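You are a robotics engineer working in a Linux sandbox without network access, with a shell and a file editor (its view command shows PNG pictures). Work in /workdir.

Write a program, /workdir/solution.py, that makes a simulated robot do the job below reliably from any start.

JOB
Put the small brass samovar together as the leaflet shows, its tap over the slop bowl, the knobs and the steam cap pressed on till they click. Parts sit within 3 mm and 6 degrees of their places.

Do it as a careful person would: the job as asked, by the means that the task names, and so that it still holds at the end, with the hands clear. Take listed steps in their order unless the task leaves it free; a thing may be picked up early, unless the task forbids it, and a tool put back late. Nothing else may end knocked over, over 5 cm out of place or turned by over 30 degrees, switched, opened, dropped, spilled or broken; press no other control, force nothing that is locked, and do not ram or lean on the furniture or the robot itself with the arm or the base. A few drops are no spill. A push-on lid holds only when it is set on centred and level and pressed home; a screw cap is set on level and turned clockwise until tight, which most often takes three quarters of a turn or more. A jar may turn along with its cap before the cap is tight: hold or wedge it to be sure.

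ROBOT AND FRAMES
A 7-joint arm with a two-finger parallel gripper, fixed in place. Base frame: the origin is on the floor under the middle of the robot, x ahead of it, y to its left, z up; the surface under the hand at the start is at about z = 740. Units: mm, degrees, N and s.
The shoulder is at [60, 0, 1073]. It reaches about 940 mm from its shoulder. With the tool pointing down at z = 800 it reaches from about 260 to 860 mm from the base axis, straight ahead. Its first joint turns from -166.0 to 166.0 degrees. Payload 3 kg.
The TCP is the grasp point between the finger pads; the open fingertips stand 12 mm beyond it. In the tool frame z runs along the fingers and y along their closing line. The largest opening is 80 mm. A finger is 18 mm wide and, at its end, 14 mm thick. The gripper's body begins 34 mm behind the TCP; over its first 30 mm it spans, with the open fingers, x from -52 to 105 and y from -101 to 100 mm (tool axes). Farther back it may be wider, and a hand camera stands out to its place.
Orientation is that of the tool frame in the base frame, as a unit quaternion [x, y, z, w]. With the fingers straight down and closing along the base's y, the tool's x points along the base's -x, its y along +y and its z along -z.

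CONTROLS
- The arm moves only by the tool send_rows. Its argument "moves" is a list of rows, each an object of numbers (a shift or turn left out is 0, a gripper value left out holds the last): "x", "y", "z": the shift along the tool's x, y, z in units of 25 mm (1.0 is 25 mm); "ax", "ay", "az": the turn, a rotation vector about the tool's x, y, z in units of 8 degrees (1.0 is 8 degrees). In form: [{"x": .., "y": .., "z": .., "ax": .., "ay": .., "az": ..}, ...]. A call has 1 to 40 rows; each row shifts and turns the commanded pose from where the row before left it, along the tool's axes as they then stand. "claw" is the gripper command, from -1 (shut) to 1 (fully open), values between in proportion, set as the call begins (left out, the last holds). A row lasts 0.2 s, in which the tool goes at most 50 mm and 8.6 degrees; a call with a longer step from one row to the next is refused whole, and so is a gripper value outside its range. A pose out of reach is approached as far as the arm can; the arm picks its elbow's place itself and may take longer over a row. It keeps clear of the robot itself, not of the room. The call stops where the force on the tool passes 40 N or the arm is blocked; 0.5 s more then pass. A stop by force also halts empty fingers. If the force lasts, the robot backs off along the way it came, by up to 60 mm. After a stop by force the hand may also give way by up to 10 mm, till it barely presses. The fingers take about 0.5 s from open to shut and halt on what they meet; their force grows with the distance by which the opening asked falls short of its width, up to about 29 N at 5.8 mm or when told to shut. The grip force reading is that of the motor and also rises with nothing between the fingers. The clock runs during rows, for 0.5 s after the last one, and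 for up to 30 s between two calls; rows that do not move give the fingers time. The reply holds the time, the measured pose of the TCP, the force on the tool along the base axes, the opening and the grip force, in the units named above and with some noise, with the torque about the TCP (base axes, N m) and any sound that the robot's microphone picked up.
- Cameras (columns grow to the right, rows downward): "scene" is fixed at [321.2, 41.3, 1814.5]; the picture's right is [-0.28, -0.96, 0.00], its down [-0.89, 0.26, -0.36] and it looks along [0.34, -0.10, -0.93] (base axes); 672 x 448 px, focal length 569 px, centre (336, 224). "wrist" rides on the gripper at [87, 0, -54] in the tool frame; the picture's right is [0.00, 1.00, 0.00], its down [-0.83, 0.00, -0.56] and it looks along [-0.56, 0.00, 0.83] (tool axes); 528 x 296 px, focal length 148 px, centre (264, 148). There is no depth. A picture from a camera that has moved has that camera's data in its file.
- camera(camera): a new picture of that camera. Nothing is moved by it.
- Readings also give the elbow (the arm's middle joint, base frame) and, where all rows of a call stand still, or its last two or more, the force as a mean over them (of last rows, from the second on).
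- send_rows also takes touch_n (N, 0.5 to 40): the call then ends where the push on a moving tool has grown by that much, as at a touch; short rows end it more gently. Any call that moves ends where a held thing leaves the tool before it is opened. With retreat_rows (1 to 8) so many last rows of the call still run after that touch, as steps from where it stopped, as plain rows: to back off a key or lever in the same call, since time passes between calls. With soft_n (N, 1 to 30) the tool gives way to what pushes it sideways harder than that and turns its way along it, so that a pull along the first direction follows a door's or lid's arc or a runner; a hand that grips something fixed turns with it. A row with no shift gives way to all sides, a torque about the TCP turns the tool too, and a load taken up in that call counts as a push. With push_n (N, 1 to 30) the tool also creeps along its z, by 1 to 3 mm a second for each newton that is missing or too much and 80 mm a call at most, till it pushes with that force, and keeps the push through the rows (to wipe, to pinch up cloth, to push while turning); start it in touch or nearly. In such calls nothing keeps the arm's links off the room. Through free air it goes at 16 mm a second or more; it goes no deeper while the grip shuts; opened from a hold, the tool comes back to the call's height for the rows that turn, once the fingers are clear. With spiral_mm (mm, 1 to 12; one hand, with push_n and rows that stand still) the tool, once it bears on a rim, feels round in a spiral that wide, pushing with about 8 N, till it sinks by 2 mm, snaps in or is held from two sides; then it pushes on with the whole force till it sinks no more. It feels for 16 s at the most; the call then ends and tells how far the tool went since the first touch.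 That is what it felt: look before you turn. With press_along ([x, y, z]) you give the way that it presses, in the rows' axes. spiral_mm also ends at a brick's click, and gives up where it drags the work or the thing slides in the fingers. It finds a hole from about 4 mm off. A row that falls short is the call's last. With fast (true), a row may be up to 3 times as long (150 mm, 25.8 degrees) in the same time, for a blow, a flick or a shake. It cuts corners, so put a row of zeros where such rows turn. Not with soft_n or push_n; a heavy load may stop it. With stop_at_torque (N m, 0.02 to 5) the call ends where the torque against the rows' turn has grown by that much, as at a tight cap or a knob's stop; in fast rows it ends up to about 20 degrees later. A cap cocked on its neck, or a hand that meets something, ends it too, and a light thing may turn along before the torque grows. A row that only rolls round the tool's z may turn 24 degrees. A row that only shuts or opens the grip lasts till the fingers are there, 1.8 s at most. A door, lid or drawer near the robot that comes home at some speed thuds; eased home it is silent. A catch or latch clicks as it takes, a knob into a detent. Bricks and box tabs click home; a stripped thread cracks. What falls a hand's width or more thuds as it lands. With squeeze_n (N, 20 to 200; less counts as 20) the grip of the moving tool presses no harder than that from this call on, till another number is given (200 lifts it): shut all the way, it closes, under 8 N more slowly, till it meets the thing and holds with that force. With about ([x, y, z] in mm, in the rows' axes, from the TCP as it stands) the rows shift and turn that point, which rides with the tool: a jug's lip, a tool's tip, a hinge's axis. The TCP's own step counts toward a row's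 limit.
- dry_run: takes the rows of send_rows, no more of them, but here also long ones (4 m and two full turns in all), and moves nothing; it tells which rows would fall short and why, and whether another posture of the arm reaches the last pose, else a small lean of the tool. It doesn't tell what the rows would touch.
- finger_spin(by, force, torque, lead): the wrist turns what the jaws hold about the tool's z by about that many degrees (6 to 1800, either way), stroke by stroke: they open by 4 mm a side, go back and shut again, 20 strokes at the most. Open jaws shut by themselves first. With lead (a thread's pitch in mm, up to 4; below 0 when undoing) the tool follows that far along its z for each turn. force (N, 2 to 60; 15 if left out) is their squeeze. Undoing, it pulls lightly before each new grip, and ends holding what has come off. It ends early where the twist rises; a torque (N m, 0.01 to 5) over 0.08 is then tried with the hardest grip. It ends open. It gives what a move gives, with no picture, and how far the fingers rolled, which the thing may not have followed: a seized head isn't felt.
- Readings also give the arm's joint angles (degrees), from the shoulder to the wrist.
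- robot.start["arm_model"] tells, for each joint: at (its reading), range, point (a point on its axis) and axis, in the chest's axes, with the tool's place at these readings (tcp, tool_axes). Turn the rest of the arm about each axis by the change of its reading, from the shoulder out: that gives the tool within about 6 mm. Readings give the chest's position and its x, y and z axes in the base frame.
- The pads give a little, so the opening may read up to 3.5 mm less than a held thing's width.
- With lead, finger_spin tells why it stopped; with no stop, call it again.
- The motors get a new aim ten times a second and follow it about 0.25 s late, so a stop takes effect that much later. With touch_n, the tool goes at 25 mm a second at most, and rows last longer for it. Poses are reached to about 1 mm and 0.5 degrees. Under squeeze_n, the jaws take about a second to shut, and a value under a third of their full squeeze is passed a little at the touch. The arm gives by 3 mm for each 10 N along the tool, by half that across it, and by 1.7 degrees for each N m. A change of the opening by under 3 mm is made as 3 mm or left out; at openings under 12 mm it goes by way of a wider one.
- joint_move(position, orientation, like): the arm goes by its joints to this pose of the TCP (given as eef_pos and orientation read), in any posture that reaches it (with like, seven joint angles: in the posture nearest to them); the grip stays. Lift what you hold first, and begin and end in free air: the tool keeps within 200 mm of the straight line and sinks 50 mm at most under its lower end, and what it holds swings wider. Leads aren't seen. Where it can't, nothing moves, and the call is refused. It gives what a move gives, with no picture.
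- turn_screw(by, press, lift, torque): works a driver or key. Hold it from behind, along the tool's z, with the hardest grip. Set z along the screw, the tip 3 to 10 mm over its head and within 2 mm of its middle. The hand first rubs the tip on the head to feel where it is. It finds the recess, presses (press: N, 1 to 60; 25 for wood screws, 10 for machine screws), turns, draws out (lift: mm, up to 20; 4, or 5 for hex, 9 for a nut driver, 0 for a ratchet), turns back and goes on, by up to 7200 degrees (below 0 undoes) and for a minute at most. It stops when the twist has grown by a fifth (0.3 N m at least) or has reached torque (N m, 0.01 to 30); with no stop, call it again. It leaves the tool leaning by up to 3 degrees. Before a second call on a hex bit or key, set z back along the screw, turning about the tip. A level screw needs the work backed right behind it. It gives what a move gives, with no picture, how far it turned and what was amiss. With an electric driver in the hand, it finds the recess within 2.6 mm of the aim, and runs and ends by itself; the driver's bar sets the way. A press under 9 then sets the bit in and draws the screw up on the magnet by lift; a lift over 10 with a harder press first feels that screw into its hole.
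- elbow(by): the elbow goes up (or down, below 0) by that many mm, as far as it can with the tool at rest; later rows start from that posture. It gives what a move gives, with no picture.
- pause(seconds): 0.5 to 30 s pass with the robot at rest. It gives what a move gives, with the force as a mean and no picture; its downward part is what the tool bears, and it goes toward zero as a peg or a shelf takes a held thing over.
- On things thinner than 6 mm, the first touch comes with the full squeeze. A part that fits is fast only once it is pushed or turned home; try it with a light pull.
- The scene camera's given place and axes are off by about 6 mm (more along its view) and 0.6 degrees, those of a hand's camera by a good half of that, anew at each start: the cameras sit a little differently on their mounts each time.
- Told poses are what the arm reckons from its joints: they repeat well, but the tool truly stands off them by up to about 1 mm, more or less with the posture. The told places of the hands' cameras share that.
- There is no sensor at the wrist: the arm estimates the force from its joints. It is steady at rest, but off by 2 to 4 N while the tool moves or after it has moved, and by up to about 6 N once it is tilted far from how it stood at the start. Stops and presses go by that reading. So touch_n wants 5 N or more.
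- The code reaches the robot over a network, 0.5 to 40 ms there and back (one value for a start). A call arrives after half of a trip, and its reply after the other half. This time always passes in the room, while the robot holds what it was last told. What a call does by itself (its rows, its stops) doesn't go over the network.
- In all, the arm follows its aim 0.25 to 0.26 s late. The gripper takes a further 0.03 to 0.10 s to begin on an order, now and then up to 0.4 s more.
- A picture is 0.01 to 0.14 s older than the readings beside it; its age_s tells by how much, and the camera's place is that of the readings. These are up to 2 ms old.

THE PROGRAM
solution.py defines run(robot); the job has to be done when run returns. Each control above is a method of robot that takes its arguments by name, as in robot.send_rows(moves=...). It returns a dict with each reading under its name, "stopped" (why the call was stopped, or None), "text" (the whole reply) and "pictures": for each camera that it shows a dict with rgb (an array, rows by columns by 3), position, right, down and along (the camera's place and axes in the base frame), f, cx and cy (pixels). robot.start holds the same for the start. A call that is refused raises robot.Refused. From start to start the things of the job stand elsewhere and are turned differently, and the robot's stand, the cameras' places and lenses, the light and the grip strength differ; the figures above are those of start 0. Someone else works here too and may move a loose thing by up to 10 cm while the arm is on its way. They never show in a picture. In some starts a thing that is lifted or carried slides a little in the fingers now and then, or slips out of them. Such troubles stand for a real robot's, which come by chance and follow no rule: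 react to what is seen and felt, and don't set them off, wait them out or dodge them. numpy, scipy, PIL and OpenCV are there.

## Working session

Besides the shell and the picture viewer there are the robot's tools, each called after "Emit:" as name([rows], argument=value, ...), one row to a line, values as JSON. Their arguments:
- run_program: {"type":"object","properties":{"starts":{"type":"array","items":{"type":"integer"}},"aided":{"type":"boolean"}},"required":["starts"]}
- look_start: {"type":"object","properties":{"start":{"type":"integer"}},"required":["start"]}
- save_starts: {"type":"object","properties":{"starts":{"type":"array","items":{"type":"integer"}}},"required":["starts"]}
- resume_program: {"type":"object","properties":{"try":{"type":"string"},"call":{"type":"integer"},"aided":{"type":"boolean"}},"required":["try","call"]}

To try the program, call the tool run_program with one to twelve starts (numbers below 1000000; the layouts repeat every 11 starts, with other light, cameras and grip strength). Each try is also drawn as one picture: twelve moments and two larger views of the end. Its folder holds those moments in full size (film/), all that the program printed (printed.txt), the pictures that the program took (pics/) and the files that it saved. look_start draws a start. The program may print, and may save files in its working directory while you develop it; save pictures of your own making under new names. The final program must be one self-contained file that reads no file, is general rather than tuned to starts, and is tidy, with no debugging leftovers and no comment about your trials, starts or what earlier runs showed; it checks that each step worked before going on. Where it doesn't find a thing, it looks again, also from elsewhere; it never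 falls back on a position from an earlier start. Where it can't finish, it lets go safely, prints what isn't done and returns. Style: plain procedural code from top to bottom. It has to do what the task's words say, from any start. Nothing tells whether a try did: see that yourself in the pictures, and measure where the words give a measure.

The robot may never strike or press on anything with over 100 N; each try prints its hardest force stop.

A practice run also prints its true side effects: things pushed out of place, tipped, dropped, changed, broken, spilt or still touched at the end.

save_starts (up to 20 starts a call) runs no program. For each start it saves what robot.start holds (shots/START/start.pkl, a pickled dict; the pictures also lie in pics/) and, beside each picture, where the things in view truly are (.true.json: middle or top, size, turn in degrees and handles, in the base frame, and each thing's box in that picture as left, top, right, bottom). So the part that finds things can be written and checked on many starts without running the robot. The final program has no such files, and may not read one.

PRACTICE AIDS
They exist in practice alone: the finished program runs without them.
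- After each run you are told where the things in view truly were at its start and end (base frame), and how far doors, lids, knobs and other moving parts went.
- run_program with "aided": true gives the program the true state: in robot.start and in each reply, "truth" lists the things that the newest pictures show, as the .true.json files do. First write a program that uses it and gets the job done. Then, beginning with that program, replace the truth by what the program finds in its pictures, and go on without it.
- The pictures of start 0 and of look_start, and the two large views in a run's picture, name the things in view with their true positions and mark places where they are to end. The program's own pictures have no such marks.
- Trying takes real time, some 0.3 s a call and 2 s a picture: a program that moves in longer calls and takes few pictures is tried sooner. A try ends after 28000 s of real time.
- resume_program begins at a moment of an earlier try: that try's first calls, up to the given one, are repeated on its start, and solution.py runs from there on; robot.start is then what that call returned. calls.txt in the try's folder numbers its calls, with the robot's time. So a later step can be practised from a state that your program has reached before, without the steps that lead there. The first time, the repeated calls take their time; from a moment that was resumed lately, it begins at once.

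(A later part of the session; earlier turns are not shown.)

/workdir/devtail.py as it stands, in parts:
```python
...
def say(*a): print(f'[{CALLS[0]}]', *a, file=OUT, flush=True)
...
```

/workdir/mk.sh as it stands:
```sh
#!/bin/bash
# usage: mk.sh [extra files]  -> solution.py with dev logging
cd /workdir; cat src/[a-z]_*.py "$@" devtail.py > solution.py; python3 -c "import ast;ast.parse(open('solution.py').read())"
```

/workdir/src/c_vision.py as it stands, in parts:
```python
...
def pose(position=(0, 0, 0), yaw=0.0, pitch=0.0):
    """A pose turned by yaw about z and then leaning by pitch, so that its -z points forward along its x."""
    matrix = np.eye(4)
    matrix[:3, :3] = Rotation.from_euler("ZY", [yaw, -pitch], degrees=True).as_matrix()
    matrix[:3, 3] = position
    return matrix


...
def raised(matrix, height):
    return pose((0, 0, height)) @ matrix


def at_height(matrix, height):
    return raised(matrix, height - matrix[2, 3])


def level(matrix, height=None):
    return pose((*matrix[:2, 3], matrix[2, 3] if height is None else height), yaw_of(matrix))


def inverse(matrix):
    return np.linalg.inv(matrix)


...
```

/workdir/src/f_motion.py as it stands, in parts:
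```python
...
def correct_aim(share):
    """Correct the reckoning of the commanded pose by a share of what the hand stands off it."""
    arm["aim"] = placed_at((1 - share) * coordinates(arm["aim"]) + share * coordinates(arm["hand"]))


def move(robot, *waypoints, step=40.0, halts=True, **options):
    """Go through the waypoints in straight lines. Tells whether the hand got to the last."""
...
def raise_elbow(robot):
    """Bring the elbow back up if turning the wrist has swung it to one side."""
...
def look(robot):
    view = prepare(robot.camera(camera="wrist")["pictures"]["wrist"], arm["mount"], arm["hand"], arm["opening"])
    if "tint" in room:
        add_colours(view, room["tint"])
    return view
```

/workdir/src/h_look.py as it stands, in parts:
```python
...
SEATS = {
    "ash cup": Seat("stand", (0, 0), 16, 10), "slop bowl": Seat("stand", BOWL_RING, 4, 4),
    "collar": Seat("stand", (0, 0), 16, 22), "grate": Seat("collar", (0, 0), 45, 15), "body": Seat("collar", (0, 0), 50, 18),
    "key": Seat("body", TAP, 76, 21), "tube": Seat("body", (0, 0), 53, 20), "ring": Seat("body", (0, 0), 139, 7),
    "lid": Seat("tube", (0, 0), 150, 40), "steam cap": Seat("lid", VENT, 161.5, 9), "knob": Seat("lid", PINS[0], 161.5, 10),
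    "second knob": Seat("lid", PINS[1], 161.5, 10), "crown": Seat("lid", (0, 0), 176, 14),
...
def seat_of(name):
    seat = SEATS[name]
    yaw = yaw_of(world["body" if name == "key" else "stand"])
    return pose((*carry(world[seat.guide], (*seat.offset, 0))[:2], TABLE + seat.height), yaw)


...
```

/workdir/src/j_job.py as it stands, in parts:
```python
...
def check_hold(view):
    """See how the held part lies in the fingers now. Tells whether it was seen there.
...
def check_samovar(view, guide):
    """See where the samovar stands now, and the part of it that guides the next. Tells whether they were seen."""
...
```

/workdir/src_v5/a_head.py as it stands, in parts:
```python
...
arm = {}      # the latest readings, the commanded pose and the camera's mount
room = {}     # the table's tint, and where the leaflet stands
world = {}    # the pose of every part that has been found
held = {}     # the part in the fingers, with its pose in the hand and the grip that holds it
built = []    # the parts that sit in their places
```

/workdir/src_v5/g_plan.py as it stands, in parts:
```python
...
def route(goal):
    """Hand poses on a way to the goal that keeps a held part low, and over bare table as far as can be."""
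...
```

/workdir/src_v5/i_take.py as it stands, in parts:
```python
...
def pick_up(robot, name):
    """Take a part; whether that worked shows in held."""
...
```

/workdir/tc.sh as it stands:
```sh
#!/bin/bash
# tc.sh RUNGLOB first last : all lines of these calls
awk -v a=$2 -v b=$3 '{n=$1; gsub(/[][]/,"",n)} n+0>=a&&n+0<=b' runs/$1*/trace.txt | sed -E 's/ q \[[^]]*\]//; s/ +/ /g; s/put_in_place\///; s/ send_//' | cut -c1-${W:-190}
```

Emit:
run_program(starts=[21,23,24,25,26,27], aided=true)

```text
start 21: the program ran to its end; ended at 890 s after 531 calls; force stops 0; side effects: none; picture: runs/033_start21/film.png
truly, at the start (base frame, mm): samovar stand middle [724.0, 15.0, 753.0], turned -90.0 degrees; slop bowl middle [568.0, 62.0, 753.0], turned -100.0 degrees; ash cup middle [631.0, 195.0, 751.0], turned -92.0 degrees; draught collar middle [539.0, 305.0, 762.0], turned -119.0 degrees; fire grate middle [632.0, 406.0, 751.0], turned -88.0 degrees; samovar body middle [776.0, 198.0, 788.0], turned -95.0 degrees; fire tube middle [810.0, 391.0, 808.0], turned -127.0 degrees; tap key middle [527.0, -41.0, 772.0], turned -82.0 degrees; rim ring middle [802.0, -167.0, 748.0], turned -82.0 degrees; brass lid middle [804.0, -375.0, 753.0], turned -80.0 degrees; samovar crown middle [688.0, -118.0, 760.0], turned -92.0 degrees; flowered teapot middle [672.0, -247.0, 768.0], turned -88.0 degrees; leaf sieve middle [694.0, -386.0, 760.0], turned -112.0 degrees; china lid middle [580.0, -386.0, 754.0], turned -56.0 degrees; lid knob middle [466.0, -84.0, 751.0], turned -121.0 degrees; lid knob middle [621.0, -147.0, 751.0], turned -63.0 degrees
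truly, at the end (base frame, mm): samovar stand middle [724.0, 15.0, 753.0], turned -90.0 degrees; slop bowl middle [656.0, 16.0, 757.0], turned -115.0 degrees; draught collar middle [761.0, 15.0, 778.0], turned -119.0 degrees; samovar body middle [734.0, 15.0, 838.0], turned -91.0 degrees; tap key middle [676.0, 16.0, 842.0], turned -90.0 degrees; rim ring middle [759.0, 14.0, 887.0], turned -157.0 degrees; brass lid middle [760.0, 14.0, 903.0], turned -89.0 degrees; samovar crown middle [760.0, 15.0, 936.0], turned -122.0 degrees; flowered teapot middle [760.0, 14.0, 974.0], turned -91.0 degrees; leaf sieve middle [760.0, 14.0, 992.0], turned -82.0 degrees; china lid middle [760.0, 14.0, 1019.0], turned -26.0 degrees; lid knob middle [759.0, 55.0, 912.0], turned 46.0 degrees; lid knob middle [761.0, -27.0, 912.0], turned -138.0 degrees; key block middle [527.0, -41.0, 753.0], turned -82.0 degrees

start 23: the program ran to its end; ended at 923 s after 494 calls; force stops 0; side effects: none; picture: runs/033_start23/film.png
truly, at the start (base frame, mm): samovar stand middle [792.0, 18.0, 753.0], turned -85.0 degrees; slop bowl middle [617.0, 101.0, 753.0], turned -71.0 degrees; ash cup middle [498.0, 184.0, 751.0], turned -65.0 degrees; draught collar middle [481.0, 264.0, 762.0], turned -114.0 degrees; fire grate middle [609.0, 349.0, 751.0], turned -123.0 degrees; samovar body middle [793.0, 219.0, 788.0], turned -87.0 degrees; fire tube middle [733.0, 405.0, 808.0], turned -71.0 degrees; tap key middle [505.0, -29.0, 772.0], turned -117.0 degrees; rim ring middle [838.0, -194.0, 748.0], turned -81.0 degrees; brass lid middle [845.0, -346.0, 753.0], turned -89.0 degrees; samovar crown middle [611.0, -96.0, 760.0], turned -69.0 degrees; flowered teapot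 middle [679.0, -257.0, 768.0], turned -104.0 degrees; leaf sieve middle [730.0, -368.0, 760.0], turned -87.0 degrees; china lid middle [496.0, -366.0, 754.0], turned -59.0 degrees; lid knob middle [495.0, -136.0, 751.0], turned -74.0 degrees; lid knob middle [601.0, -225.0, 751.0], turned -73.0 degrees
truly, at the end (base frame, mm): samovar stand middle [792.0, 18.0, 753.0], turned -85.0 degrees; slop bowl middle [724.0, 11.0, 757.0], turned -81.0 degrees; draught collar middle [828.0, 21.0, 778.0], turned -139.0 degrees; samovar body middle [803.0, 19.0, 838.0], turned -85.0 degrees; tap key middle [745.0, 14.0, 842.0], turned -85.0 degrees; rim ring middle [827.0, 21.0, 887.0], turned -61.0 degrees; brass lid middle [826.0, 21.0, 903.0], turned -85.0 degrees; samovar crown middle [827.0, 22.0, 936.0], turned -44.0 degrees; flowered teapot middle [828.0, 22.0, 974.0], turned -85.0 degrees; leaf sieve middle [828.0, 21.0, 992.0], turned -52.0 degrees; china lid middle [828.0, 20.0, 1019.0], turned -6.0 degrees; lid knob middle [830.0, -20.0, 912.0], turned 155.0 degrees; lid knob middle [823.0, 62.0, 912.0], turned -114.0 degrees; steam cap middle [867.0, 24.0, 910.0], turned -72.0 degrees; key block middle [505.0, -29.0, 753.0], turned -117.0 degrees

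start 24: the program ran to its end; ended at 771 s after 445 calls; force stops 0; side effects: none; picture: runs/033_start24/film.png
truly, at the start (base frame, mm): samovar stand middle [771.0, -14.0, 753.0], turned -92.0 degrees; slop bowl middle [531.0, 25.0, 753.0], turned -62.0 degrees; ash cup middle [503.0, 168.0, 751.0], turned -87.0 degrees; draught collar middle [536.0, 309.0, 762.0], turned -99.0 degrees; fire grate middle [499.0, 399.0, 751.0], turned -126.0 degrees; samovar body middle [738.0, 225.0, 788.0], turned -87.0 degrees; fire tube middle [898.0, 268.0, 808.0], turned -101.0 degrees; tap key middle [591.0, -123.0, 772.0], turned -81.0 degrees; rim ring middle [831.0, -190.0, 748.0], turned -82.0 degrees; brass lid middle [801.0, -343.0, 753.0], turned -80.0 degrees; samovar crown middle [698.0, -146.0, 760.0], turned -89.0 degrees; flowered teapot middle [656.0, -285.0, 768.0], turned -91.0 degrees; leaf sieve middle [682.0, -390.0, 760.0], turned -81.0 degrees; china lid middle [497.0, -284.0, 754.0], turned -67.0 degrees; lid knob middle [497.0, -101.0, 751.0], turned -126.0 degrees; lid knob middle [534.0, -222.0, 751.0], turned -94.0 degrees
truly, at the end (base frame, mm): samovar stand middle [771.0, -14.0, 753.0], turned -92.0 degrees; slop bowl middle [703.0, -12.0, 757.0], turned -64.0 degrees; draught collar middle [807.0, -15.0, 778.0], turned -131.0 degrees; samovar body middle [782.0, -14.0, 838.0], turned -91.0 degrees; tap key middle [723.0, -13.0, 842.0], turned -91.0 degrees; rim ring middle [806.0, -16.0, 887.0], turned 157.0 degrees; brass lid middle [806.0, -17.0, 903.0], turned -92.0 degrees; samovar crown middle [806.0, -16.0, 936.0], turned -91.0 degrees; flowered teapot middle [806.0, -16.0, 974.0], turned -92.0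 degrees; leaf sieve middle [806.0, -16.0, 992.0], turned -53.0 degrees; china lid middle [806.0, -15.0, 1019.0], turned -39.0 degrees; lid knob middle [804.0, -58.0, 912.0], turned 173.0 degrees; lid knob middle [807.0, 24.0, 912.0], turned -20.0 degrees; key block middle [591.0, -123.0, 753.0], turned -81.0 degrees

start 25: the program ran to its end; ended at 813 s after 461 calls; force stops 0; side effects: none; picture: runs/033_start25/film.png
truly, at the start (base frame, mm): samovar stand middle [751.0, 9.0, 753.0], turned -87.0 degrees; slop bowl middle [570.0, 49.0, 753.0], turned -83.0 degrees; ash cup middle [670.0, 196.0, 751.0], turned -93.0 degrees; draught collar middle [511.0, 278.0, 762.0], turned -102.0 degrees; fire grate middle [641.0, 348.0, 751.0], turned -67.0 degrees; samovar body middle [817.0, 228.0, 788.0], turned -98.0 degrees; fire tube middle [697.0, 420.0, 808.0], turned -101.0 degrees; tap key middle [568.0, -79.0, 772.0], turned -112.0 degrees; rim ring middle [845.0, -158.0, 748.0], turned -100.0 degrees; brass lid middle [839.0, -352.0, 753.0], turned -105.0 degrees; samovar crown middle [705.0, -131.0, 760.0], turned -88.0 degrees; flowered teapot middle [698.0, -272.0, 768.0], turned -100.0 degrees; leaf sieve middle [703.0, -416.0, 760.0], turned -119.0 degrees; china lid middle [474.0, -342.0, 754.0], turned -63.0 degrees; lid knob middle [554.0, -140.0, 751.0], turned -95.0 degrees; lid knob middle [573.0, -288.0, 751.0], turned -75.0 degrees
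truly, at the end (base frame, mm): samovar stand middle [751.0, 9.0, 753.0], turned -87.0 degrees; slop bowl middle [684.0, 5.0, 757.0], turned -80.0 degrees; draught collar middle [788.0, 10.0, 778.0], turned -129.0 degrees; samovar body middle [761.0, 9.0, 838.0], turned -88.0 degrees; tap key middle [703.0, 7.0, 842.0], turned -88.0 degrees; rim ring middle [787.0, 10.0, 887.0], turned -157.0 degrees; brass lid middle [786.0, 9.0, 903.0], turned -87.0 degrees; samovar crown middle [787.0, 10.0, 936.0], turned -120.0 degrees; flowered teapot middle [788.0, 10.0, 974.0], turned -87.0 degrees; leaf sieve middle [787.0, 11.0, 992.0], turned -71.0 degrees; china lid middle [788.0, 10.0, 1019.0], turned -15.0 degrees; lid knob middle [784.0, 50.0, 912.0], turned 87.0 degrees; lid knob middle [789.0, -32.0, 912.0], turned 33.0 degrees; key block middle [568.0, -79.0, 753.0], turned -112.0 degrees

start 26: the program ran to its end; ended at 730 s after 405 calls; force stops 0; side effects: none; picture: runs/033_start26/film.png
truly, at the start (base frame, mm): samovar stand middle [713.0, 12.0, 753.0], turned -90.0 degrees; slop bowl middle [534.0, 45.0, 753.0], turned -121.0 degrees; ash cup middle [550.0, 252.0, 751.0], turned -117.0 degrees; draught collar middle [465.0, 249.0, 762.0], turned -129.0 degrees; fire grate middle [574.0, 439.0, 751.0], turned -67.0 degrees; samovar body middle [753.0, 223.0, 788.0], turned -85.0 degrees; fire tube middle [844.0, 363.0, 808.0], turned -93.0 degrees; tap key middle [534.0, -88.0, 772.0], turned -118.0 degrees; rim ring middle [840.0, -166.0, 748.0], turned -87.0 degrees; brass lid middle [834.0, -345.0, 753.0], turned -88.0 degrees; samovar crown middle [630.0, -126.0, 760.0], turned -60.0 degrees; flowered teapot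 middle [705.0, -258.0, 768.0], turned -87.0 degrees; leaf sieve middle [674.0, -432.0, 760.0], turned -105.0 degrees; china lid middle [532.0, -388.0, 754.0], turned -84.0 degrees; lid knob middle [628.0, -224.0, 751.0], turned -82.0 degrees; lid knob middle [484.0, -168.0, 751.0], turned -109.0 degrees
truly, at the end (base frame, mm): samovar stand middle [713.0, 12.0, 753.0], turned -90.0 degrees; slop bowl middle [646.0, 11.0, 757.0], turned -121.0 degrees; draught collar middle [749.0, 12.0, 778.0], turned -159.0 degrees; samovar body middle [724.0, 12.0, 838.0], turned -91.0 degrees; tap key middle [665.0, 13.0, 842.0], turned -91.0 degrees; rim ring middle [749.0, 12.0, 887.0], turned -101.0 degrees; brass lid middle [748.0, 12.0, 903.0], turned -91.0 degrees; samovar crown middle [749.0, 12.0, 936.0], turned -45.0 degrees; flowered teapot middle [750.0, 12.0, 974.0], turned -90.0 degrees; leaf sieve middle [750.0, 11.0, 992.0], turned -75.0 degrees; china lid middle [750.0, 11.0, 1019.0], turned -39.0 degrees; lid knob middle [747.0, -29.0, 912.0], turned -142.0 degrees; lid knob middle [748.0, 53.0, 912.0], turned -5.0 degrees; key block middle [534.0, -88.0, 753.0], turned -118.0 degrees

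start 27: the program ran to its end; ended at 834 s after 475 calls; force stops 0; side effects: none; picture: runs/033_start27/film.png
truly, at the start (base frame, mm): samovar stand middle [693.0, 6.0, 753.0], turned -92.0 degrees; slop bowl middle [527.0, 56.0, 753.0], turned -68.0 degrees; ash cup middle [611.0, 184.0, 751.0], turned -119.0 degrees; draught collar middle [486.0, 268.0, 762.0], turned -78.0 degrees; fire grate middle [637.0, 361.0, 751.0], turned -92.0 degrees; samovar body middle [758.0, 208.0, 788.0], turned -110.0 degrees; fire tube middle [750.0, 437.0, 808.0], turned -88.0 degrees; tap key middle [513.0, -41.0, 772.0], turned -84.0 degrees; rim ring middle [825.0, -171.0, 748.0], turned -104.0 degrees; brass lid middle [856.0, -335.0, 753.0], turned -98.0 degrees; samovar crown middle [644.0, -133.0, 760.0], turned -92.0 degrees; flowered teapot middle [649.0, -249.0, 768.0], turned -88.0 degrees; leaf sieve middle [710.0, -426.0, 760.0], turned -121.0 degrees; china lid middle [461.0, -360.0, 754.0], turned -64.0 degrees; lid knob middle [543.0, -229.0, 751.0], turned -88.0 degrees; lid knob middle [479.0, -174.0, 751.0], turned -106.0 degrees
truly, at the end (base frame, mm): samovar stand middle [693.0, 6.0, 753.0], turned -92.0 degrees; slop bowl middle [626.0, 8.0, 757.0], turned -100.0 degrees; draught collar middle [729.0, 5.0, 778.0], turned -111.0 degrees; samovar body middle [704.0, 6.0, 838.0], turned -93.0 degrees; tap key middle [646.0, 8.0, 842.0], turned -93.0 degrees; rim ring middle [729.0, 4.0, 887.0], turned -92.0 degrees; brass lid middle [729.0, 5.0, 903.0], turned -92.0 degrees; samovar crown middle [728.0, 5.0, 936.0], turned -141.0 degrees; flowered teapot middle [727.0, 5.0, 974.0], turned -93.0 degrees; leaf sieve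 middle [727.0, 6.0, 992.0], turned -94.0 degrees; china lid middle [727.0, 5.0, 1019.0], turned -23.0 degrees; lid knob middle [727.0, -36.0, 912.0], turned -150.0 degrees; lid knob middle [730.0, 46.0, 912.0], turned -153.0 degrees; steam cap middle [769.0, 3.0, 910.0], turned -137.0 degrees; key block middle [513.0, -41.0, 753.0], turned -84.0 degrees
```

```bash
cd /workdir; ls runs/033_start21; W=135 ./rs.sh '033_*' 'inspect |put down|MISSED|GONE|DROPPED|WOULD|END|Error|SHORT|AMISS|RESEAT|TILTED|pressed F|blocked|passed|out of reach' | grep -v elbow | cut -c1-140; cat rs.sh
```

```text
calls.txt
film
film.png
log.pkl
pics
printed.txt
room.pkl
solution.py
trace.txt
== runs/033_start21
[228] DROPPED knob [451.5 5.3 764.5] yaw -24 tilt 0
[242] inspect knob at [445.3 -34.6 750.3] 0.74 [439.8 -25.1 748. ] t86 d-59 TRUE [446.0, -34.0, 749.0] t86
[253] put down knob ('[440. 120. 758.6] yaw 30 tilt 54', 'tilt 12')
[267] inspect knob at [434.7 118.3 752.9] 0.83 [438.5 119.2 740. ] t0 d0 TRUE [438.0, 120.0, 751.0] t0
[283] SHORT (0, 0) [0.8 0.5 7.6] 3.0
[288] SHORT (0, 0) [0.5 0.6 7.6] 0.8
[293] SHORT (-1.3, 0) [-0.1 1.4 7.8] 2.9
[298] SHORT (1.3, 0) [0.9 -0.3 8.3] 2.2
[303] SHORT (-2.5, 0) [-0.2 3.5 9.7] 2.1
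[308] SHORT (2.5, 0) [0.5 -1.1 8.2] 3.7
[313] SHORT (0, 1.3) [0.7 0.7 7.7] 2.5
[345] SHORT (0, 0) [0.1 -0.2 8.2] 2.6
[350] SHORT (0, 0) [0.1 -0. 8.4] 4.1
[355] SHORT (-1.3, 0) [0.1 1.6 9.5] 1.1
[360] SHORT (1.3, 0) [0. -1. 7.4] 8.0
[365] SHORT (-2.5, 0) [-0. 2.2 9.4] 3.0
[370] SHORT (2.5, 0) [0.1 -1.8 7.3] 1.6
[375] SHORT (0, 1.3) [1.4 -0.1 8.9] 0.0
[380] SHORT (0, -1.3) [-1.1 -0.1 7.2] 1.5
[385] SHORT (-1.4, 1.4) [1.2 1.5 9.3] 3.5
[390] SHORT (-1.4, -1.4) [-1.2 1.7 9.1] 2.1
[395] SHORT (1.4, 1.4) [1.6 -1.2 7.8] 1.9
[531] END built 16 pictures 139 cpu 103
== runs/033_start23
[197] inspect lid at [829.2 20.9 900.3] 0.56 [825.2 23.5 892.2] t4 d-30 TRUE [826.0, 23.0, 906.0] t4
[197] RESEAT lid
[277] DROPPED second knob [574.2 -177.3 766.5] yaw 31 tilt 0
[290] inspect second knob at [565.4 -154.8 749. ] 0.77 [557.6 -148.5 748. ] t86 d-41 TRUE [566.0, -156.0, 749.0] t86
[299] put down second knob ('[440. -200. 753.9] yaw -30 tilt 0', 'tilt 86')
[312] inspect second knob at [441.1 -200.5 748.7] 0.87 [445.8 -190.3 748. ] t86 d-120 TRUE [440.0, -200.0, 749.0] t86
[323] put down second knob ('[440. -200. 758.9] yaw -60 tilt 56', 'tilt 10')
[336] inspect second knob at [437.9 -194.5 752. ] 0.78 [439.2 -197.8 740. ] t0 d0 TRUE [439.0, -198.0, 751.0] t0
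[469] inspect slop bowl at [724.5 11.4 757.5] 0.72 [724.5 11.7 744. ] t0 d0 TRUE [724.0, 11.0, 757.0] t0
[494] END built 16 pictures 139 cpu 99
== runs/033_start24
[209] SHORT (0, 0) [-0.5 -0.1 6.2] 4.2
[240] SHORT (0, 0) [0.4 0.3 7.7] 1.7
[245] SHORT (0, 0) [0.5 -0. 7.8] 7.5
[250] SHORT (-1.3, 0) [-0. -2.1 9.1] -0.7
[282] SHORT (0, 0) [-0.1 -0.4 7.8] -0.9
[287] SHORT (0, 0) [0.1 -0.5 8. ] 0.4
[292] SHORT (-1.3, 0) [-0.3 1.1 8.4] 1.4
[297] SHORT (1.3, 0) [0.8 -0.9 8.3] -0.2
[302] SHORT (-2.5, 0) [-0.2 2.7 9.6] 1.0
[445] END built 16 pictures 115 cpu 88
== runs/033_start25
[194] RESEAT lid
[256] SHORT (0, 0) [0.7 0.3 7.7] 0.8
[323] DROPPED crown [707.9 -130.4 817.3] yaw 0 tilt 0
[335] inspect crown at [718.9 -151.2 762. ] 0.72 [718.3 -151. 740. ] t0 d0 TRUE [718.0, -151.0, 760.0] t0
[382] DROPPED sieve [681.6 -177. 811.8] yaw 22 tilt 0
[395] inspect sieve at [681.2 -189.7 760.5] 0.64 [680.8 -189.7 740. ] t0 d0 TRUE [681.0, -190.0, 760.0] t0
[461] END built 16 pictures 129 cpu 102
== runs/033_start26
[15] GONE ['collar']
[30] inspect collar at [396.5 229.9 762.9] 0.78 [396.5 230. 740. ] t0 d0 TRUE [397.0, 230.0, 762.0] t0
[239] SHORT (0, 0) [0.2 0. 7.8] 0.4
[405] END built 16 pictures 113 cpu 86
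== runs/033_start27
[230] SHORT (0, 0) [0.1 0.5 7.8] 1.1
[235] SHORT (0, 0) [0. 0.3 8.6] 1.3
[240] SHORT (-1.3, 0) [-0.1 1.5 8.6] 1.7
[273] SHORT (0, 0) [0.5 0.2 8.9] -1.8
[278] SHORT (0, 0) [-0.1 1.2 8.9] 0.8
[283] SHORT (-1.3, 0) [0.1 2.2 9.7] 2.6
[288] SHORT (1.3, 0) [0.4 -0.3 8.1] 0.7
[293] SHORT (-2.5, 0) [0.1 3.2 9.7] 0.8
[298] SHORT (2.5, 0) [0.3 -1.4 8.5] -0.1
[303] SHORT (0, 1.3) [1.5 0.4 9.5] 1.4
[420] inspect slop bowl at [625.3 9.9 757.5] 0.70 [626.2 8. 744. ] t0 d0 TRUE [626.0, 8.0, 757.0] t0
[420] AMISS slop bowl
[420] RESEAT slop bowl
[432] inspect slop bowl at [624.1 10.3 757.5] 0.69 [626. 8. 744.] t0 d0 TRUE [626.0, 8.0, 757.0] t0
[432] RESEAT slop bowl
[445] inspect slop bowl at [624.1 10.3 757.5] 0.67 [625.9 8.1 744. ] t0 d0 TRUE [626.0, 8.0, 757.0] t0
[455] AMISS key
[455] RESEAT key
[475] END built 16 pictures 133 cpu 100
#!/bin/bash
# short story of a run: the events that aren't routine
for d in runs/$1*; do echo "== $d"; grep -E "^\[|STOP|leant|heard" $d/trace.txt | grep -E "${2:-inspect |put down|MISSED|GONE|DROPPED|WOULD|END|Error|SHORT|AMISS|plan .* 0 |leant|blocked|passed|left the tool|out of reach}" | sed -E "s/\[\{'name[^}]*'centre': (\[[^]]*\])[^}]*'tilt': ([0-9]+).*/ TRUE \1 t\2/; s/np.float64//g; s/ q \[[^]]*\]//; s/install\///; s/ +/ /g; s/\[ /[/g; s/^ //" | cut -c1-${W:-140}; done
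```

```bash
cd /workdir; grep -E "^\[(2[2-9]|30|31)[0-9]\] " runs/033_start27/trace.txt | grep -E "held|stack|guide|lid |SHORT|lowered|gripped|SLID|pressed" | sed -E 's/ +/ /g; s/\[ /[/g' | cut -c1-120; echo; grep -E "stack" runs/033_start27/trace.txt | sed -E 's/ +/ /g' | tr '\n' ';'
```

```text
[222] gripped knob 17.1 match 0.37 [0.8 -0.1 -0.8 -0.1 -0. 0.1] err [0.7 -0.9 0. ]
[227] held knob [-1.4 1.1] match 0.39 [-1.9 1.3 -0.6] 0.43
[227] stack [0.6 1.2 -0. ] match 0.40
[227] guide lid [1.5 0.3 1. ] match 0.49 err [0.9 0.2 -0. ] 0.6
[227] lid [-0. 0. -0.] match 0.49 err [0.9 0.2 -0. ] 0.6
[230] SHORT (0, 0) [0.1 0.5 7.8] 1.1
[232] held knob [-2.3 1.8] match 0.46 [-3.8 2.3 -3.7] 0.53
[232] stack [1.1 1.2 0.2] match 0.42
[232] guide lid [0.3 0.6 -0.1] match 0.42 err [1.2 -0.2 -0. ] 0.5
[232] lid [-0. -0.1 -1. ] match 0.43 err [1.1 -0.3 -0. ] -0.6
[235] SHORT (0, 0) [0. 0.3 8.6] 1.3
[237] held knob [-0.6 0.3] match 0.37 [-2.1 1. -2.7] 0.49
[237] stack [1.2 1.2 0.1] match 0.40
[237] guide lid [0. 0.3 -0.2] match 0.46 err [1.2 0. -0. ] -0.8
[237] lid [0. 0. 1.1] match 0.46 err [1.2 0. -0. ] 0.3
[240] SHORT (-1.3, 0) [-0.1 1.5 8.6] 1.7
[242] held knob [-0.7 0.4] match 0.46 [-1.3 0.3 -3.8] 0.45
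[242] stack [1.4 0.9 0.3] match 0.41
[242] guide lid [0. -0.2 0.1] match 0.46 err [1.2 -0.2 -0. ] 0.4
[242] lid [-0. -0. -0.] match 0.46 err [1.2 -0.2 -0. ] 0.4
[254] pressed True 25.0 [2.5 0.7 -0.4]
[255] lowered (1.3, 0) [0.5 -0.5 -0.2] 0.6
[266] gripped second knob 17.5 match 0.34 [-0.1 -0.3 -0.2 0.3 0.1 -0.1] err [0.9 -0.8 0. ]
[270] held second knob [-0.5 0.7] match 0.29 [-1. 0.9 -3.1] 0.36
[270] stack [1.1 0.1 -0.1] match 0.50
[270] guide lid [-0.8 -0.9 -1.6] match 0.37 err [0.4 -0.1 -0. ] 0.8
[270] lid [-0. -0. 0.1] match 0.33 err [0.4 -0.2 -0. ] 0.9
[273] SHORT (0, 0) [0.5 0.2 8.9] -1.8
[275] held second knob [-0.2 -0.1] match 0.21 [-1.6 0.9 -2.7] 0.21
[275] stack [1.8 1.4 0.6] match 0.36
[275] guide lid [-1.4 -1.1 -1.4] match 0.39 err [0.8 0. -0. ] 0.1
[275] lid [0.2 0.2 -0.5] match 0.36 err [1. 0.3 -0. ] -0.4
[278] SHORT (0, 0) [-0.1 1.2 8.9] 0.8
[280] held second knob [-0.6 0.3] match 0.25 [-1.5 1.1 -3.2] 0.25
[280] stack [-0.7 -1.3 -0.7] match 0.51
[280] guide lid [-0.5 -0.5 0.6] match 0.40 err [0.5 -0.2 -0. ] 0.2
[280] lid [0. 0.1 1.1] match 0.37 err [0.5 -0.1 -0. ] 1.3
[283] SHORT (-1.3, 0) [0.1 2.2 9.7] 2.6
[285] held second knob [-0.3 0.6] match 0.31 [-1.1 0.8 -3.3] 0.37
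[285] stack [-1.1 -1.4 -0.6] match 0.47
[285] guide lid [-0.3 0.1 -0.3] match 0.35 err [0.2 -0.1 -0. ] 1.0
[285] lid [0. -0.1 0.1] match 0.33 err [0.2 -0.1 -0. ] 1.1
[288] SHORT (1.3, 0) [0.4 -0.3 8.1] 0.7
[290] held second knob [-0.1 -0.3] match 0.19 [-0.8 0.4 -3.2] 0.18
[290] stack [-0.8 -1.1 -0.5] match 0.48
[290] guide lid [0.4 0.1 -0.5] match 0.36 err [0.6 -0. -0. ] -0.3
[290] lid [0.1 0.1 0.6] match 0.31 err [0.7 0. -0. ] 0.3
[293] SHORT (-2.5, 0) [0.1 3.2 9.7] 0.8
[295] held second knob [-0.7 0.8] match 0.28 [-1.1 0.8 -3.5] 0.33
[295] stack [-1. -1. -0.5] match 0.50
[295] guide lid [-0.1 0. -0.2] match 0.39 err [0.6 0.1 -0. ] 0.1
[295] lid [-0. -0.2 0. ] match 0.35 err [0.6 -0.1 -0. ] 0.1
[298] SHORT (2.5, 0) [0.3 -1.4 8.5] -0.1
[300] held second knob [-0.6 0.3] match 0.29 [-1. 0.5 -0.8] 0.30
[300] stack [-0.5 -1.2 -0.6] match 0.53
[300] guide lid [0.7 -0.1 -0.3] match 0.39 err [1.3 -0.2 -0. ] -0.2
[300] lid [0.2 0.2 -0.7] match 0.36 err [1.4 -0.1 -0. ] -0.9
[303] SHORT (0, 1.3) [1.5 0.4 9.5] 1.4
[305] held second knob [-0.5 0.2] match 0.44 [-2.2 0.9 -3.8] 0.50
[305] stack [-0.6 -1.2 -0.6] match 0.46
[305] guide lid [-0.3 -0.3 0.7] match 0.38 err [1.1 -0.3 -0. ] -0.3
[305] lid [-0.3 0. 1. ] match 0.32 err [0.9 -0.3 -0. ] 0.7
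[314] pressed True 17.3 [0.4 -0.9 0.2]
[315] lowered (0, -1.3) [-1.2 0.6 0. ] 2.1

[24] stack [-0.8 -0.3 0.1] match 0.50;[42] stack [ 0.6 -0.3 -0.2] match 0.40;[61] stack [-0.9 0.4 0. ] match 0.49;[80] stack [ 0.3 -0.3 -0.1] match 0.54;[98] stack [-0.5 0.1 0. ] match 0.58;[123] stack [-0.2 0.2 0. ] match 0.42;[143] stack [0.1 0.1 0.5] match 0.45;[163] stack [ 0.1 -1. -0.2] match 0.38;[183] stack [-0.1 1.1 -0.5] match 0.43;[204] stack [ 0.2 1.4 -0.1] match 0.51;[227] stack [ 0.6 1.2 -0. ] match 0.40;[232] stack [1.1 1.2 0.2] match 0.42;[237] stack [1.2 1.2 0.1] match 0.40;[242] stack [1.4 0.9 0.3] match 0.41;[270] stack [ 1.1 0.1 -0.1] match 0.50;[275] stack [1.8 1.4 0.6] match 0.36;[280] stack [-0.7 -1.3 -0.7] match 0.51;[285] stack [-1.1 -1.4 -0.6] match 0.47;[290] stack [-0.8 -1.1 -0.5] match 0.48;[295] stack [-1. -1. -0.5] match 0.50;[300] stack [-0.5 -1.2 -0.6] match 0.53;[305] stack [-0.6 -1.2 -0.6] match 0.46;[345] stack [-2.9 -0.3 -1. ] match 0.43;[363] stack [0.7 0.4 0.7] match 0.37;[382] stack [0.2 0. 0.6] match 0.42;[401] stack [0.1 0.2 0.5] match 0.41;
```

```bash
cd /workdir; cat > t41.py <<'E'
import glob,re,sys
for d in sorted(sum((glob.glob('runs/'+g) for g in sys.argv[1:]),[])):
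    out=[];cur=None
    for l in open(d+'/trace.txt'):
        m=re.match(r'\[\d+\] gripped (.*?) [\d.]+ match',l)
        if m: cur=m[1]; n=0
        if 'SHORT' in l: n+=1
        m=re.match(r'\[\d+\] lowered (\(.*?\))',l)
        if m and cur in('steam cap','knob','second knob'): out.append(f'{cur[:6]} {n} {m[1]}')
    print(d[5:],' | '.join(out))
E
python3 t41.py '029*' '030*' '031*' '033*'
```

```text
029_start10 steam  0 (0, 0) | knob 0 (0, 0) | second 0 (0, 0)
029_start15 steam  1 (0, 0) | steam  0 (0, 0) | steam  0 (0, 0) | knob 7 (-1.6, 1.6) | second 0 (0, 0)
029_start16 steam  0 (0, 0) | knob 3 (-1.3, 0) | second 0 (0, 0)
029_start3 steam  0 (0, 0) | knob 3 (-1.3, 0) | second 0 (0, 0)
029_start8 steam  0 (0, 0) | knob 3 (-1.3, 0) | second 0 (0, 0)
029_start9 steam  0 (0, 0) | knob 0 (0, 0) | second 3 (-1.3, 0)
030_start11 steam  0 (0, 0) | knob 7 (-1.6, 1.6) | second 0 (0, 0)
030_start12 steam  0 (0, 0) | knob 0 (0, 0) | second 1 (0, 0)
030_start13 steam  0 (0, 0) | knob 2 (-1.3, 0) | second 2 (-1.3, 0)
030_start15 steam  0 (0, 0) | knob 1 (0, 0) | second 2 (-1.3, 0)
030_start16 steam  0 (0, 0) | knob 0 (0, 0) | second 0 (0, 0)
030_start4 steam  0 (0, 0) | knob 0 (0, 0) | second 0 (0, 0)
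031_start0 steam  0 (0, 0) | knob 3 (1.2, 0) | second 0 (0, 0)
031_start14 steam  0 (0, 0) | knob 3 (1.2, 0) | second 0 (0, 0)
031_start17 steam  0 (0, 0) | knob 1 (0, 0) | second 0 (0, 0)
031_start18 steam  0 (0, 0) | knob 0 (0, 0) | second 0 (0, 0)
031_start19 steam  0 (0, 0) | knob 0 (0, 0) | second 3 (1.2, 0)
031_start20 steam  1 (0, 0) | knob 0 (0, 0) | second 3 (1.2, 0)
031_start21 
031_start22 steam  0 (0, 0) | knob 8 (1.4, 1.4) | second 0 (0, 0)
033_start21 steam  0 (0, 0) | knob 7 (0, -1.3) | second 11 (1.4, -1.4)
033_start23 steam  0 (0, 0) | knob 0 (0, 0) | second 0 (0, 0)
033_start24 steam  1 (0, 0) | knob 3 (1.3, 0) | second 5 (2.5, 0)
033_start25 steam  0 (0, 0) | knob 1 (0, 0) | second 0 (0, 0)
033_start26 steam  0 (0, 0) | knob 1 (0, 0) | second 0 (0, 0)
033_start27 steam  0 (0, 0) | knob 3 (1.3, 0) | second 7 (0, -1.3)
```

```bash
cd /workdir; cat > t42.py <<'E'
import glob,re,sys,pickle,numpy as np
np.set_printoptions(precision=1,suppress=True,linewidth=170)
EP=[]
for d in sorted(sum((glob.glob('runs/'+g) for g in sys.argv[1:]),[])):
    cur=None; L=[]
    for l in open(d+'/trace.txt'):
        m=re.match(r'\[\d+\] gripped (.*?) [\d.]+ match',l)
        if m: cur=m[1]; L=[]
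        m=re.match(r' +\[(\d+)\] (\S+) send_ (.*?) t [\d.]+ (\[.*?\]) F (\[.*?\]) .* q (\[.*?\])(.*)',l)
        if m and 'lower' in m[2] and cur in('steam cap','knob','second knob'):
            L.append((m[2].split('/')[-1],'touch_n' in m[3],np.array(eval(m[4])),np.array(eval(m[5])),'snap' in m[7],eval(m[6]),m[7]))
        if re.match(r'\[\d+\] lowered',l) and cur in('steam cap','knob','second knob'):
            touches=[x for x in L if x[1]]
            EP.append((d,cur,L))
            if len(touches)>1:
                end=L[-1][2]; q=L[-1][5]; yaw=np.radians(np.degrees(np.arctan2(end[1],end[0]-60))-q[6])
                R=np.array([[np.cos(yaw),np.sin(yaw),0],[-np.sin(yaw),np.cos(yaw),0],[0,0,1]])
                print(d[5:],cur,'yaw %.0f'%np.degrees(yaw),'endF',R@L[-1][3])
                print('   ',' '.join('(%.1f %.1f d%.1f h%.1f F%.0f)'%(*(R@(x[2]-end))[:2],np.hypot(*(x[2]-end)[:2]),(x[2]-end)[2],x[3][2]) for x in touches))
pickle.dump(EP,open('ep.pkl','wb'))
E
python3 t42.py '030*' '031*' '033*'; ./tc.sh '033_start27' 305 315 | cut -c1-250
```

```text
030_start11 knob yaw 62 endF [-0.   0.2  1.6]
    (-0.5 -1.8 d1.8 h9.0 F2) (0.1 -1.7 d1.7 h8.3 F3) (-0.0 -1.8 d1.8 h8.4 F3) (-0.1 -3.8 d3.8 h9.9 F2) (0.9 -1.0 d1.3 h7.6 F8) (-1.5 -2.4 d2.9 h9.9 F2) (1.7 -2.5 d3.0 h9.2 F9) (-0.4 0.3 d0.5 h3.5 F2)
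030_start12 second knob yaw 78 endF [ 1.7 -1.2  1. ]
    (0.6 -0.9 d1.1 h7.8 F2) (0.1 0.3 d0.4 h2.9 F0)
030_start13 knob yaw -70 endF [-0.5  1.5  3.1]
    (1.1 1.5 d1.9 h9.3 F-1) (0.4 1.0 d1.1 h8.4 F-0) (-0.2 0.1 d0.2 h2.8 F1)
030_start13 second knob yaw -70 endF [2.  0.  1.6]
    (0.5 0.7 d0.8 h7.9 F1) (0.6 0.6 d0.9 h7.7 F7) (-0.6 -0.3 d0.7 h3.2 F-0)
030_start15 knob yaw 72 endF [-0.3  0.6  0.1]
    (0.8 -0.5 d0.9 h8.1 F5) (0.1 0.3 d0.3 h4.1 F-0)
030_start15 second knob yaw -67 endF [ 0.7 -1.1  1.7]
    (0.3 0.6 d0.7 h7.8 F-0) (0.0 0.9 d0.9 h8.0 F-1) (-0.6 -0.6 d0.9 h3.4 F-1)
031_start0 knob yaw 59 endF [ 0.6 -1.6  1.9]
    (-0.6 -1.4 d1.6 h8.9 F1) (-0.4 -0.3 d0.5 h8.1 F8) (-1.6 -0.2 d1.7 h8.5 F2) (-0.5 -0.2 d0.5 h3.8 F2)
031_start14 knob yaw 72 endF [1.2 0.1 0.7]
    (0.4 -0.5 d0.6 h8.5 F5) (0.1 -0.4 d0.4 h8.9 F1) (-2.3 -0.2 d2.4 h9.9 F-2) (0.4 0.2 d0.5 h3.5 F0)
031_start17 knob yaw 84 endF [ 2.8 -0.   1.2]
    (0.6 0.1 d0.6 h8.0 F-1) (0.2 -0.1 d0.2 h7.8 F5)
031_start19 second knob yaw -80 endF [-1.9  1.3  1.4]
    (-0.6 0.9 d1.1 h9.1 F0) (-1.0 0.9 d1.3 h8.9 F-0) (-3.0 1.3 d3.3 h10.0 F0) (-0.3 0.9 d0.9 h4.2 F-1)
031_start20 steam cap yaw 6 endF [ 1.4 -0.3  3.3]
    (0.9 -0.2 d0.9 h6.0 F7) (0.4 -0.1 d0.4 h5.6 F6)
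031_start20 second knob yaw -79 endF [-0.4 -1.7  2.3]
    (-0.1 0.1 d0.1 h8.0 F3) (-0.6 0.1 d0.6 h8.0 F4) (-1.7 0.5 d1.8 h9.0 F2) (-0.0 -0.2 d0.2 h2.3 F2)
031_start22 knob yaw 75 endF [-0.5  1.5  2.6]
    (-2.2 -0.4 d2.2 h8.8 F1) (-1.7 -0.6 d1.8 h8.2 F-0) (-2.6 -1.0 d2.8 h9.2 F1) (-0.3 -0.7 d0.8 h8.2 F0) (-1.4 -0.4 d1.5 h8.3 F1) (-2.1 -1.6 d2.6 h9.5 F0) (-4.2 0.4 d4.2 h9.7 F1) (-3.3 -2.7 d4.3 h9.9 F-0) (-0.1 0.5 d0.5 h3.0 F0)
033_start21 knob yaw -72 endF [-1.6  2.4  1.4]
    (-0.2 1.0 d1.0 h8.0 F3) (-0.1 1.4 d1.4 h7.9 F1) (-1.0 1.0 d1.4 h8.1 F3) (0.9 1.9 d2.1 h8.6 F2) (-3.5 1.3 d3.7 h10.0 F2) (1.3 1.0 d1.7 h8.6 F4) (-0.1 1.7 d1.7 h8.1 F2) (-0.3 -0.1 d0.4 h2.7 F0)
033_start21 second knob yaw -84 endF [-2.6  2.   1.3]
    (0.2 -0.6 d0.7 h8.7 F3) (-0.1 0.1 d0.1 h9.0 F4) (-2.0 0.4 d2.0 h10.2 F1) (0.4 -0.6 d0.8 h8.3 F8) (-2.2 0.0 d2.2 h10.1 F3) (1.3 -0.8 d1.6 h8.1 F2) (-0.3 1.2 d1.3 h9.7 F0) (-0.5 -1.4 d1.5 h8.1 F2) (-2.1 1.7 d2.7 h10.2 F4) (-3.1 -1.5 d3.4 h9.9 F2) (0.2 1.4 d1.4 h8.6 F2) (-0.4 -0.1 d0.4 h4.5 F0)
033_start24 steam cap yaw -1 endF [ 0.6 -0.4  0.3]
    (-0.0 0.2 d0.2 h6.8 F4) (0.6 0.0 d0.6 h6.4 F3)
033_start24 knob yaw 70 endF [-0.4 -0.4 -0.3]
    (0.2 0.3 d0.4 h8.5 F2) (-0.2 0.0 d0.2 h8.7 F8) (-2.7 -0.1 d2.7 h9.9 F-1) (-0.1 0.5 d0.5 h3.9 F-1)
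033_start24 second knob yaw -71 endF [1.7 2.  2. ]
    (-0.7 0.2 d0.7 h8.1 F-1) (-1.0 0.0 d1.0 h8.1 F0) (-2.5 0.2 d2.5 h8.5 F1) (-0.3 0.7 d0.8 h8.5 F-0) (-3.7 1.1 d3.9 h9.7 F1) (-0.0 -0.3 d0.3 h3.6 F1)
033_start25 knob yaw 86 endF [ 0.4 -1.2  1.1]
    (1.2 -0.2 d1.2 h7.7 F1) (0.4 0.4 d0.6 h2.4 F2)
033_start26 knob yaw 84 endF [ 0.8 -0.4 -0.8]
    (-0.0 -0.8 d0.8 h8.6 F0) (-0.3 0.3 d0.4 h3.7 F-2)
033_start27 knob yaw -73 endF [0.  0.8 0.6]
    (-0.9 -0.6 d1.1 h8.4 F1) (-0.8 0.5 d0.9 h8.9 F1) (-2.3 0.3 d2.3 h8.9 F2) (0.6 0.0 d0.6 h3.8 F0)
033_start27 second knob yaw -87 endF [-1.1  0.6  2.1]
    (-0.1 0.7 d0.7 h9.1 F-2) (-1.6 -0.0 d1.6 h9.2 F1) (-1.9 0.9 d2.1 h10.0 F3) (0.4 0.6 d0.7 h8.2 F1) (-3.0 1.2 d3.3 h9.9 F1) (1.5 0.7 d1.7 h8.5 F-0) (-0.2 2.2 d2.2 h9.4 F1) (0.4 0.2 d0.4 h3.2 F1)
 [305] picture 75 assemble/install/set_in
[305] held second knob [-0.5 0.2] match 0.44 [-2.2 0.9 -3.8] 0.50
[305] stack [-0.6 -1.2 -0.6] match 0.46
[305] guide lid [-0.3 -0.3 0.7] match 0.38 err [ 1.1 -0.3 -0. ] -0.3
[305] in sight 0.58
[305] lid [-0.3 0. 1. ] match 0.32 err [ 0.9 -0.3 -0. ] 0.7
 [306] assemble/install/set_in/lower t 498.9 [727.4, -36.9, 937.1] F [1.1, 0.2, 1.2] w 17.5 23.5 
 [307] assemble/install/set_in/lower t 499.8 [727.1, -36.2, 931.9] F [-0.2, -1.0, -1.5] w 17.5 24.3 
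 [308] assemble/install/set_in/lower {'touch_n': 8} t 501.3 [727.2, -37.3, 923.5] F [-1.3, 0.0, 0.9] w 17.5 24.4 
 [309] assemble/install/set_in/lower/press t 502.0 [727.2, -37.0, 921.7] F [-0.3, -1.3, 1.3] w 17.5 24.0 
 [310] assemble/install/set_in/lower/press t 502.7 [727.4, -37.1, 921.6] F [-0.7, -1.1, 4.1] w 17.5 24.0 
 [311] assemble/install/set_in/lower/press t 503.4 [727.6, -37.2, 921.5] F [-2.1, -1.3, 7.7] w 17.5 23.8 
 [312] assemble/install/set_in/lower/press t 504.1 [727.6, -37.2, 921.4] F [-1.1, -1.5, 10.9] w 17.5 23.9 
 [313] assemble/install/set_in/lower/press t 504.9 [727.6, -37.3, 921.2] F [-2.2, -1.8, 14.2] w 17.5 24.4 
 [314] assemble/install/set_in/lower/press t 505.6 [727.4, -37.7, 920.5] F [-3.2, -1.2, 17.3] w 17.5 24.5 ['heard: snap']
[314] pressed True 17.3 [ 0.4 -0.9 0.2]
 [315] assemble/install/set_in/lower/press t 506.9 [727.0, -36.9, 920.3] F [0.5, 1.1, 2.1] w 17.5 24.2 
[315] lowered (0, -1.3) [-1.2 0.6 0. ] 2.1
```

```bash
cd /workdir; ls *.py | tr '\n' ' '; grep -l "log.pkl" *.py; ls -t x*.py e*.py r*.py 2>/dev/null | head; ls runs | tail -30 | tr '\n' ' '
```

```text
ba.py base0.py dev.py devtail.py e1.py e2.py e3.py e4.py ed.py gb2.py gba.py grid.py hist.py lib.py ml.py mont.py pv.py sheet.py solution.py t1.py t10.py t11.py t12.py t13.py t14.py t15.py t16.py t17.py t18.py t19.py t2.py t20.py t21.py t22.py t23.py t24.py t25.py t26.py t27.py t28.py t29.py t3.py t30.py t31.py t32.py t33.py t34.py t35.py t36.py t37.py t38.py t39.py t4.py t40.py t41.py t42.py t5.py t6.py t7.py t8.py t9.py tune.py x0.py x1.py x2.py x3.py x4.py x5.py x6.py base0.py
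dev.py
devtail.py
grid.py
hist.py
ml.py
pv.py
solution.py
t16.py
t17.py
t18.py
t19.py
t20.py
t21.py
t22.py
t26.py
e4.py
e3.py
e2.py
e1.py
x6.py
x5.py
x4.py
x3.py
ed.py
x2.py
026_start6 026_start7 027_start5 028_start5 029_start10 029_start15 029_start16 029_start3 029_start8 029_start9 030_start11 030_start12 030_start13 030_start15 030_start16 030_start4 031_start0 031_start14 031_start17 031_start18 031_start19 031_start20 031_start21 031_start22 033_start21 033_start23 033_start24 033_start25 033_start26 033_start27 
```

```bash
cd /workdir; cat > mkres.py <<'E'
"""usage: mkres.py RUN CALL body.py -> extra.py that restores the state at that (picture) call and defines assemble()"""
import sys,pickle,base64,zlib,glob
run,call=sys.argv[1],int(sys.argv[2])
d=glob.glob(f'/workdir/runs/{run}*')[0]; L=pickle.load(open(d+'/log.pkl','rb')); room=pickle.load(open(d+'/room.pkl','rb'))
p=min((p for p in L if p['call']>=call),key=lambda p:p['call'])
blob=base64.b64encode(zlib.compress(pickle.dumps((p['world'],p['built'],p['mount'],room)))).decode()
open('/workdir/extra.py','w').write(f'''
import pickle, zlib, base64
def restore_state():
    w, b, m, r = pickle.loads(zlib.decompress(base64.b64decode("{blob}")))
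    world.update(w); built[:] = b; room.update(r); arm.update(mount=m, aim=arm["hand"])
'''+open(sys.argv[3]).read())
print('state of call',p['call'],p['built'])
E
cat > b1.py <<'E'
def wiggle(robot, radius, preload, turns=2):
    centre = raised(arm["aim"], -preload)
    circle = [pose((radius * np.cos(a), radius * np.sin(a), 0)) @ centre for a in np.arange(6 * turns) * np.pi / 3]
    move(robot, centre, *circle, centre, step=3.0)

def assemble(robot):
    restore_state()
    name = "second knob"; seat = SEATS[name]; arm["clicked"] = False
    pick_up(robot, name)
    spin = pose(yaw=held["grip"].spin)
    for radius, preload in ((1.2, 2.0), (0.8, 2.5), (1.6, 1.5)):
      for dx, dy in [(0, 0), (1.2, 0), (-1.2, 0), (0, 1.2), (0, -1.2), (2.2, 0)]:
        hover = raised(seat_of(name) @ spin @ inverse(held["pose"]), seat.depth + 14)
        if np.linalg.norm((hover - arm["hand"])[:2, 3]) > 12:
            move(robot, *route(hover), step=20.0, halts=False); raise_elbow(robot)
        else:
            move(robot, at_height(arm["aim"], hover[2, 3]), hover, step=6.0)
        if not held: return
        view, aside = look(robot), level(hover)[:3, :3] @ (dx, dy, 0)
        check_hold(view); check_samovar(view, "lid")
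        goal = pose(aside) @ seat_of(name) @ spin @ inverse(held["pose"])
        move(robot, raised(goal, 17), step=4.0); correct_aim(0.7); move(robot, raised(goal, 12), step=4.0)
        move(robot, raised(goal, 4), step=2.0, touch_n=8)
        h0, f0 = arm["hand"][2, 3] - goal[2, 3], arm["push"]
        if h0 > 6.5:
            wiggle(robot, radius, preload)
        say('EXP', (radius, preload), (dx, dy), 'h %.1f F %.1f -> h %.1f F %.1f' % (h0, f0, arm["hand"][2, 3] - goal[2, 3], arm["push"]))
    held.clear()
E
grep -nE "placed|gripped|pressed" runs/033_start21/trace.txt | tail -12 | cut -c1-100;  ./tc.sh 033_start21 328 336 | cut -c1-150
```

```text
431:[276] gripped knob 17.2 match 0.42 [-0.3  0.1  0.   0.   0.  -0.1] err [ 0.5 -0.5  0. ]
529:[326] pressed True 20.4 [ 1.1  0.8 -0.3]
548:[338] gripped second knob 17.2 match 0.38 [ 0.5 -0.1  0.5 -0.   0.1 -0.2] err [-0.  -0.8  0. ]
688:[406] pressed True 14.4 [ 0.5 -0.2 -0.8]
729:[435] gripped crown 59.0 match 0.43 [-0.1  0.1  0.3  0.  -0.   0.3] err [ 0.  -0.1  0. ]
747:[445] placed crown [  0.8   0.7   0.    0.    0.  -30.1] match 0.41 err [ 0.7 -0.9  0. ]
761:[453] gripped teapot 46.8 match 0.33 [-0.7 -0.1 -0.4 -0.1  0.1  0.2] err [-0.5 -0.   0. ] -0.2
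779:[463] placed teapot [-0.5 -1.8  0.   0.   0.   0.3] match 0.36 err [-0.2 -0.6  0. ] 1.0
793:[471] gripped sieve 44.6 match 0.43 [-0.   0.3  0.   0.  -0.1  0. ] err [ 0.5 -0.9  0. ]
811:[482] placed sieve [-0.1  1.1  0.   0.   0.  30. ] match 0.29 err [0.5 0.2 0. ]
825:[490] gripped china lid 13.6 match 0.39 [-0.1  0.4  0.2 -0.2 -0.1  0.3] err [-0.1 -0.4  0. ]
843:[501] placed china lid [ 1.5 -0.4  0.   0.   0.  30. ] match 0.38 err [ 0.9 -0.1  0. ]
 [328] assemble/install/let_go/set_fingers {'claw': -0.32} t 548.2 [758.4, 53.4, 919.7] F [1.6, 0.9, 3.2] w 27.2 0.0 
 [329] assemble/install/let_go t 549.7 [758.3, 53.6, 945.4] F [1.9, 2.2, 3.6] w 27.2 0.1 
 [330] assemble/install/put_in_place {'claw': 0.25} t 551.1 [758.3, 53.7, 968.1] F [2.5, 1.4, 1.3] w 50.2 0.1 
[330] plan second knob 46 [('0.57', '[ 620.4 -147.6 759. ] yaw -15 tilt 0', 285, 17.3)]
 [331] assemble/install/pick_up/travel {'claw': -0.05} t 555.9 [620.3, -147.0, 830.7] F [0.0, 2.4, 1.2] w 38.2 0.0 
 [332] picture 84 assemble/install/pick_up
[332] fit second knob match 0.56 loose 0.62 [ 0.5 0.1 -0. 0.1 -2. 0. ]
[332] sight second knob [ 620.9 -147.7 740. ] yaw -0 tilt 0 match 0.56 shape 0.75 err [-0.1 -0.7 0. ]
 [333] assemble/install/pick_up t 557.6 [620.2, -146.6, 785.5] F [1.2, 0.7, 1.8] w 38.2 0.0 
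 [334] picture 85 assemble/install/pick_up
[334] fit second knob match 0.57 loose 0.58 [ 0.2 0. 0.1 -0.5 -2.1 0. ]
[334] sight second knob [ 621.1 -147.7 740. ] yaw -0 tilt 0 match 0.57 shape 0.85 err [ 0.1 -0.7 0. ]
 [335] assemble/install/pick_up t 558.5 [621.2, -147.4, 779.5] F [1.0, 1.9, 3.1] w 38.2 0.1 
 [336] assemble/install/pick_up {'touch_n': 9} t 560.2 [620.5, -147.7, 758.4] F [1.8, 1.1, 0.9] w 38.2 0.2 
```

```bash
cd /workdir; python3 mkres.py 033_start21 332 b1.py; ./mk.sh extra.py
```

```text
state of call 332 ['ash cup', 'slop bowl', 'collar', 'grate', 'body', 'key', 'tube', 'ring', 'lid', 'steam cap', 'knob']
```

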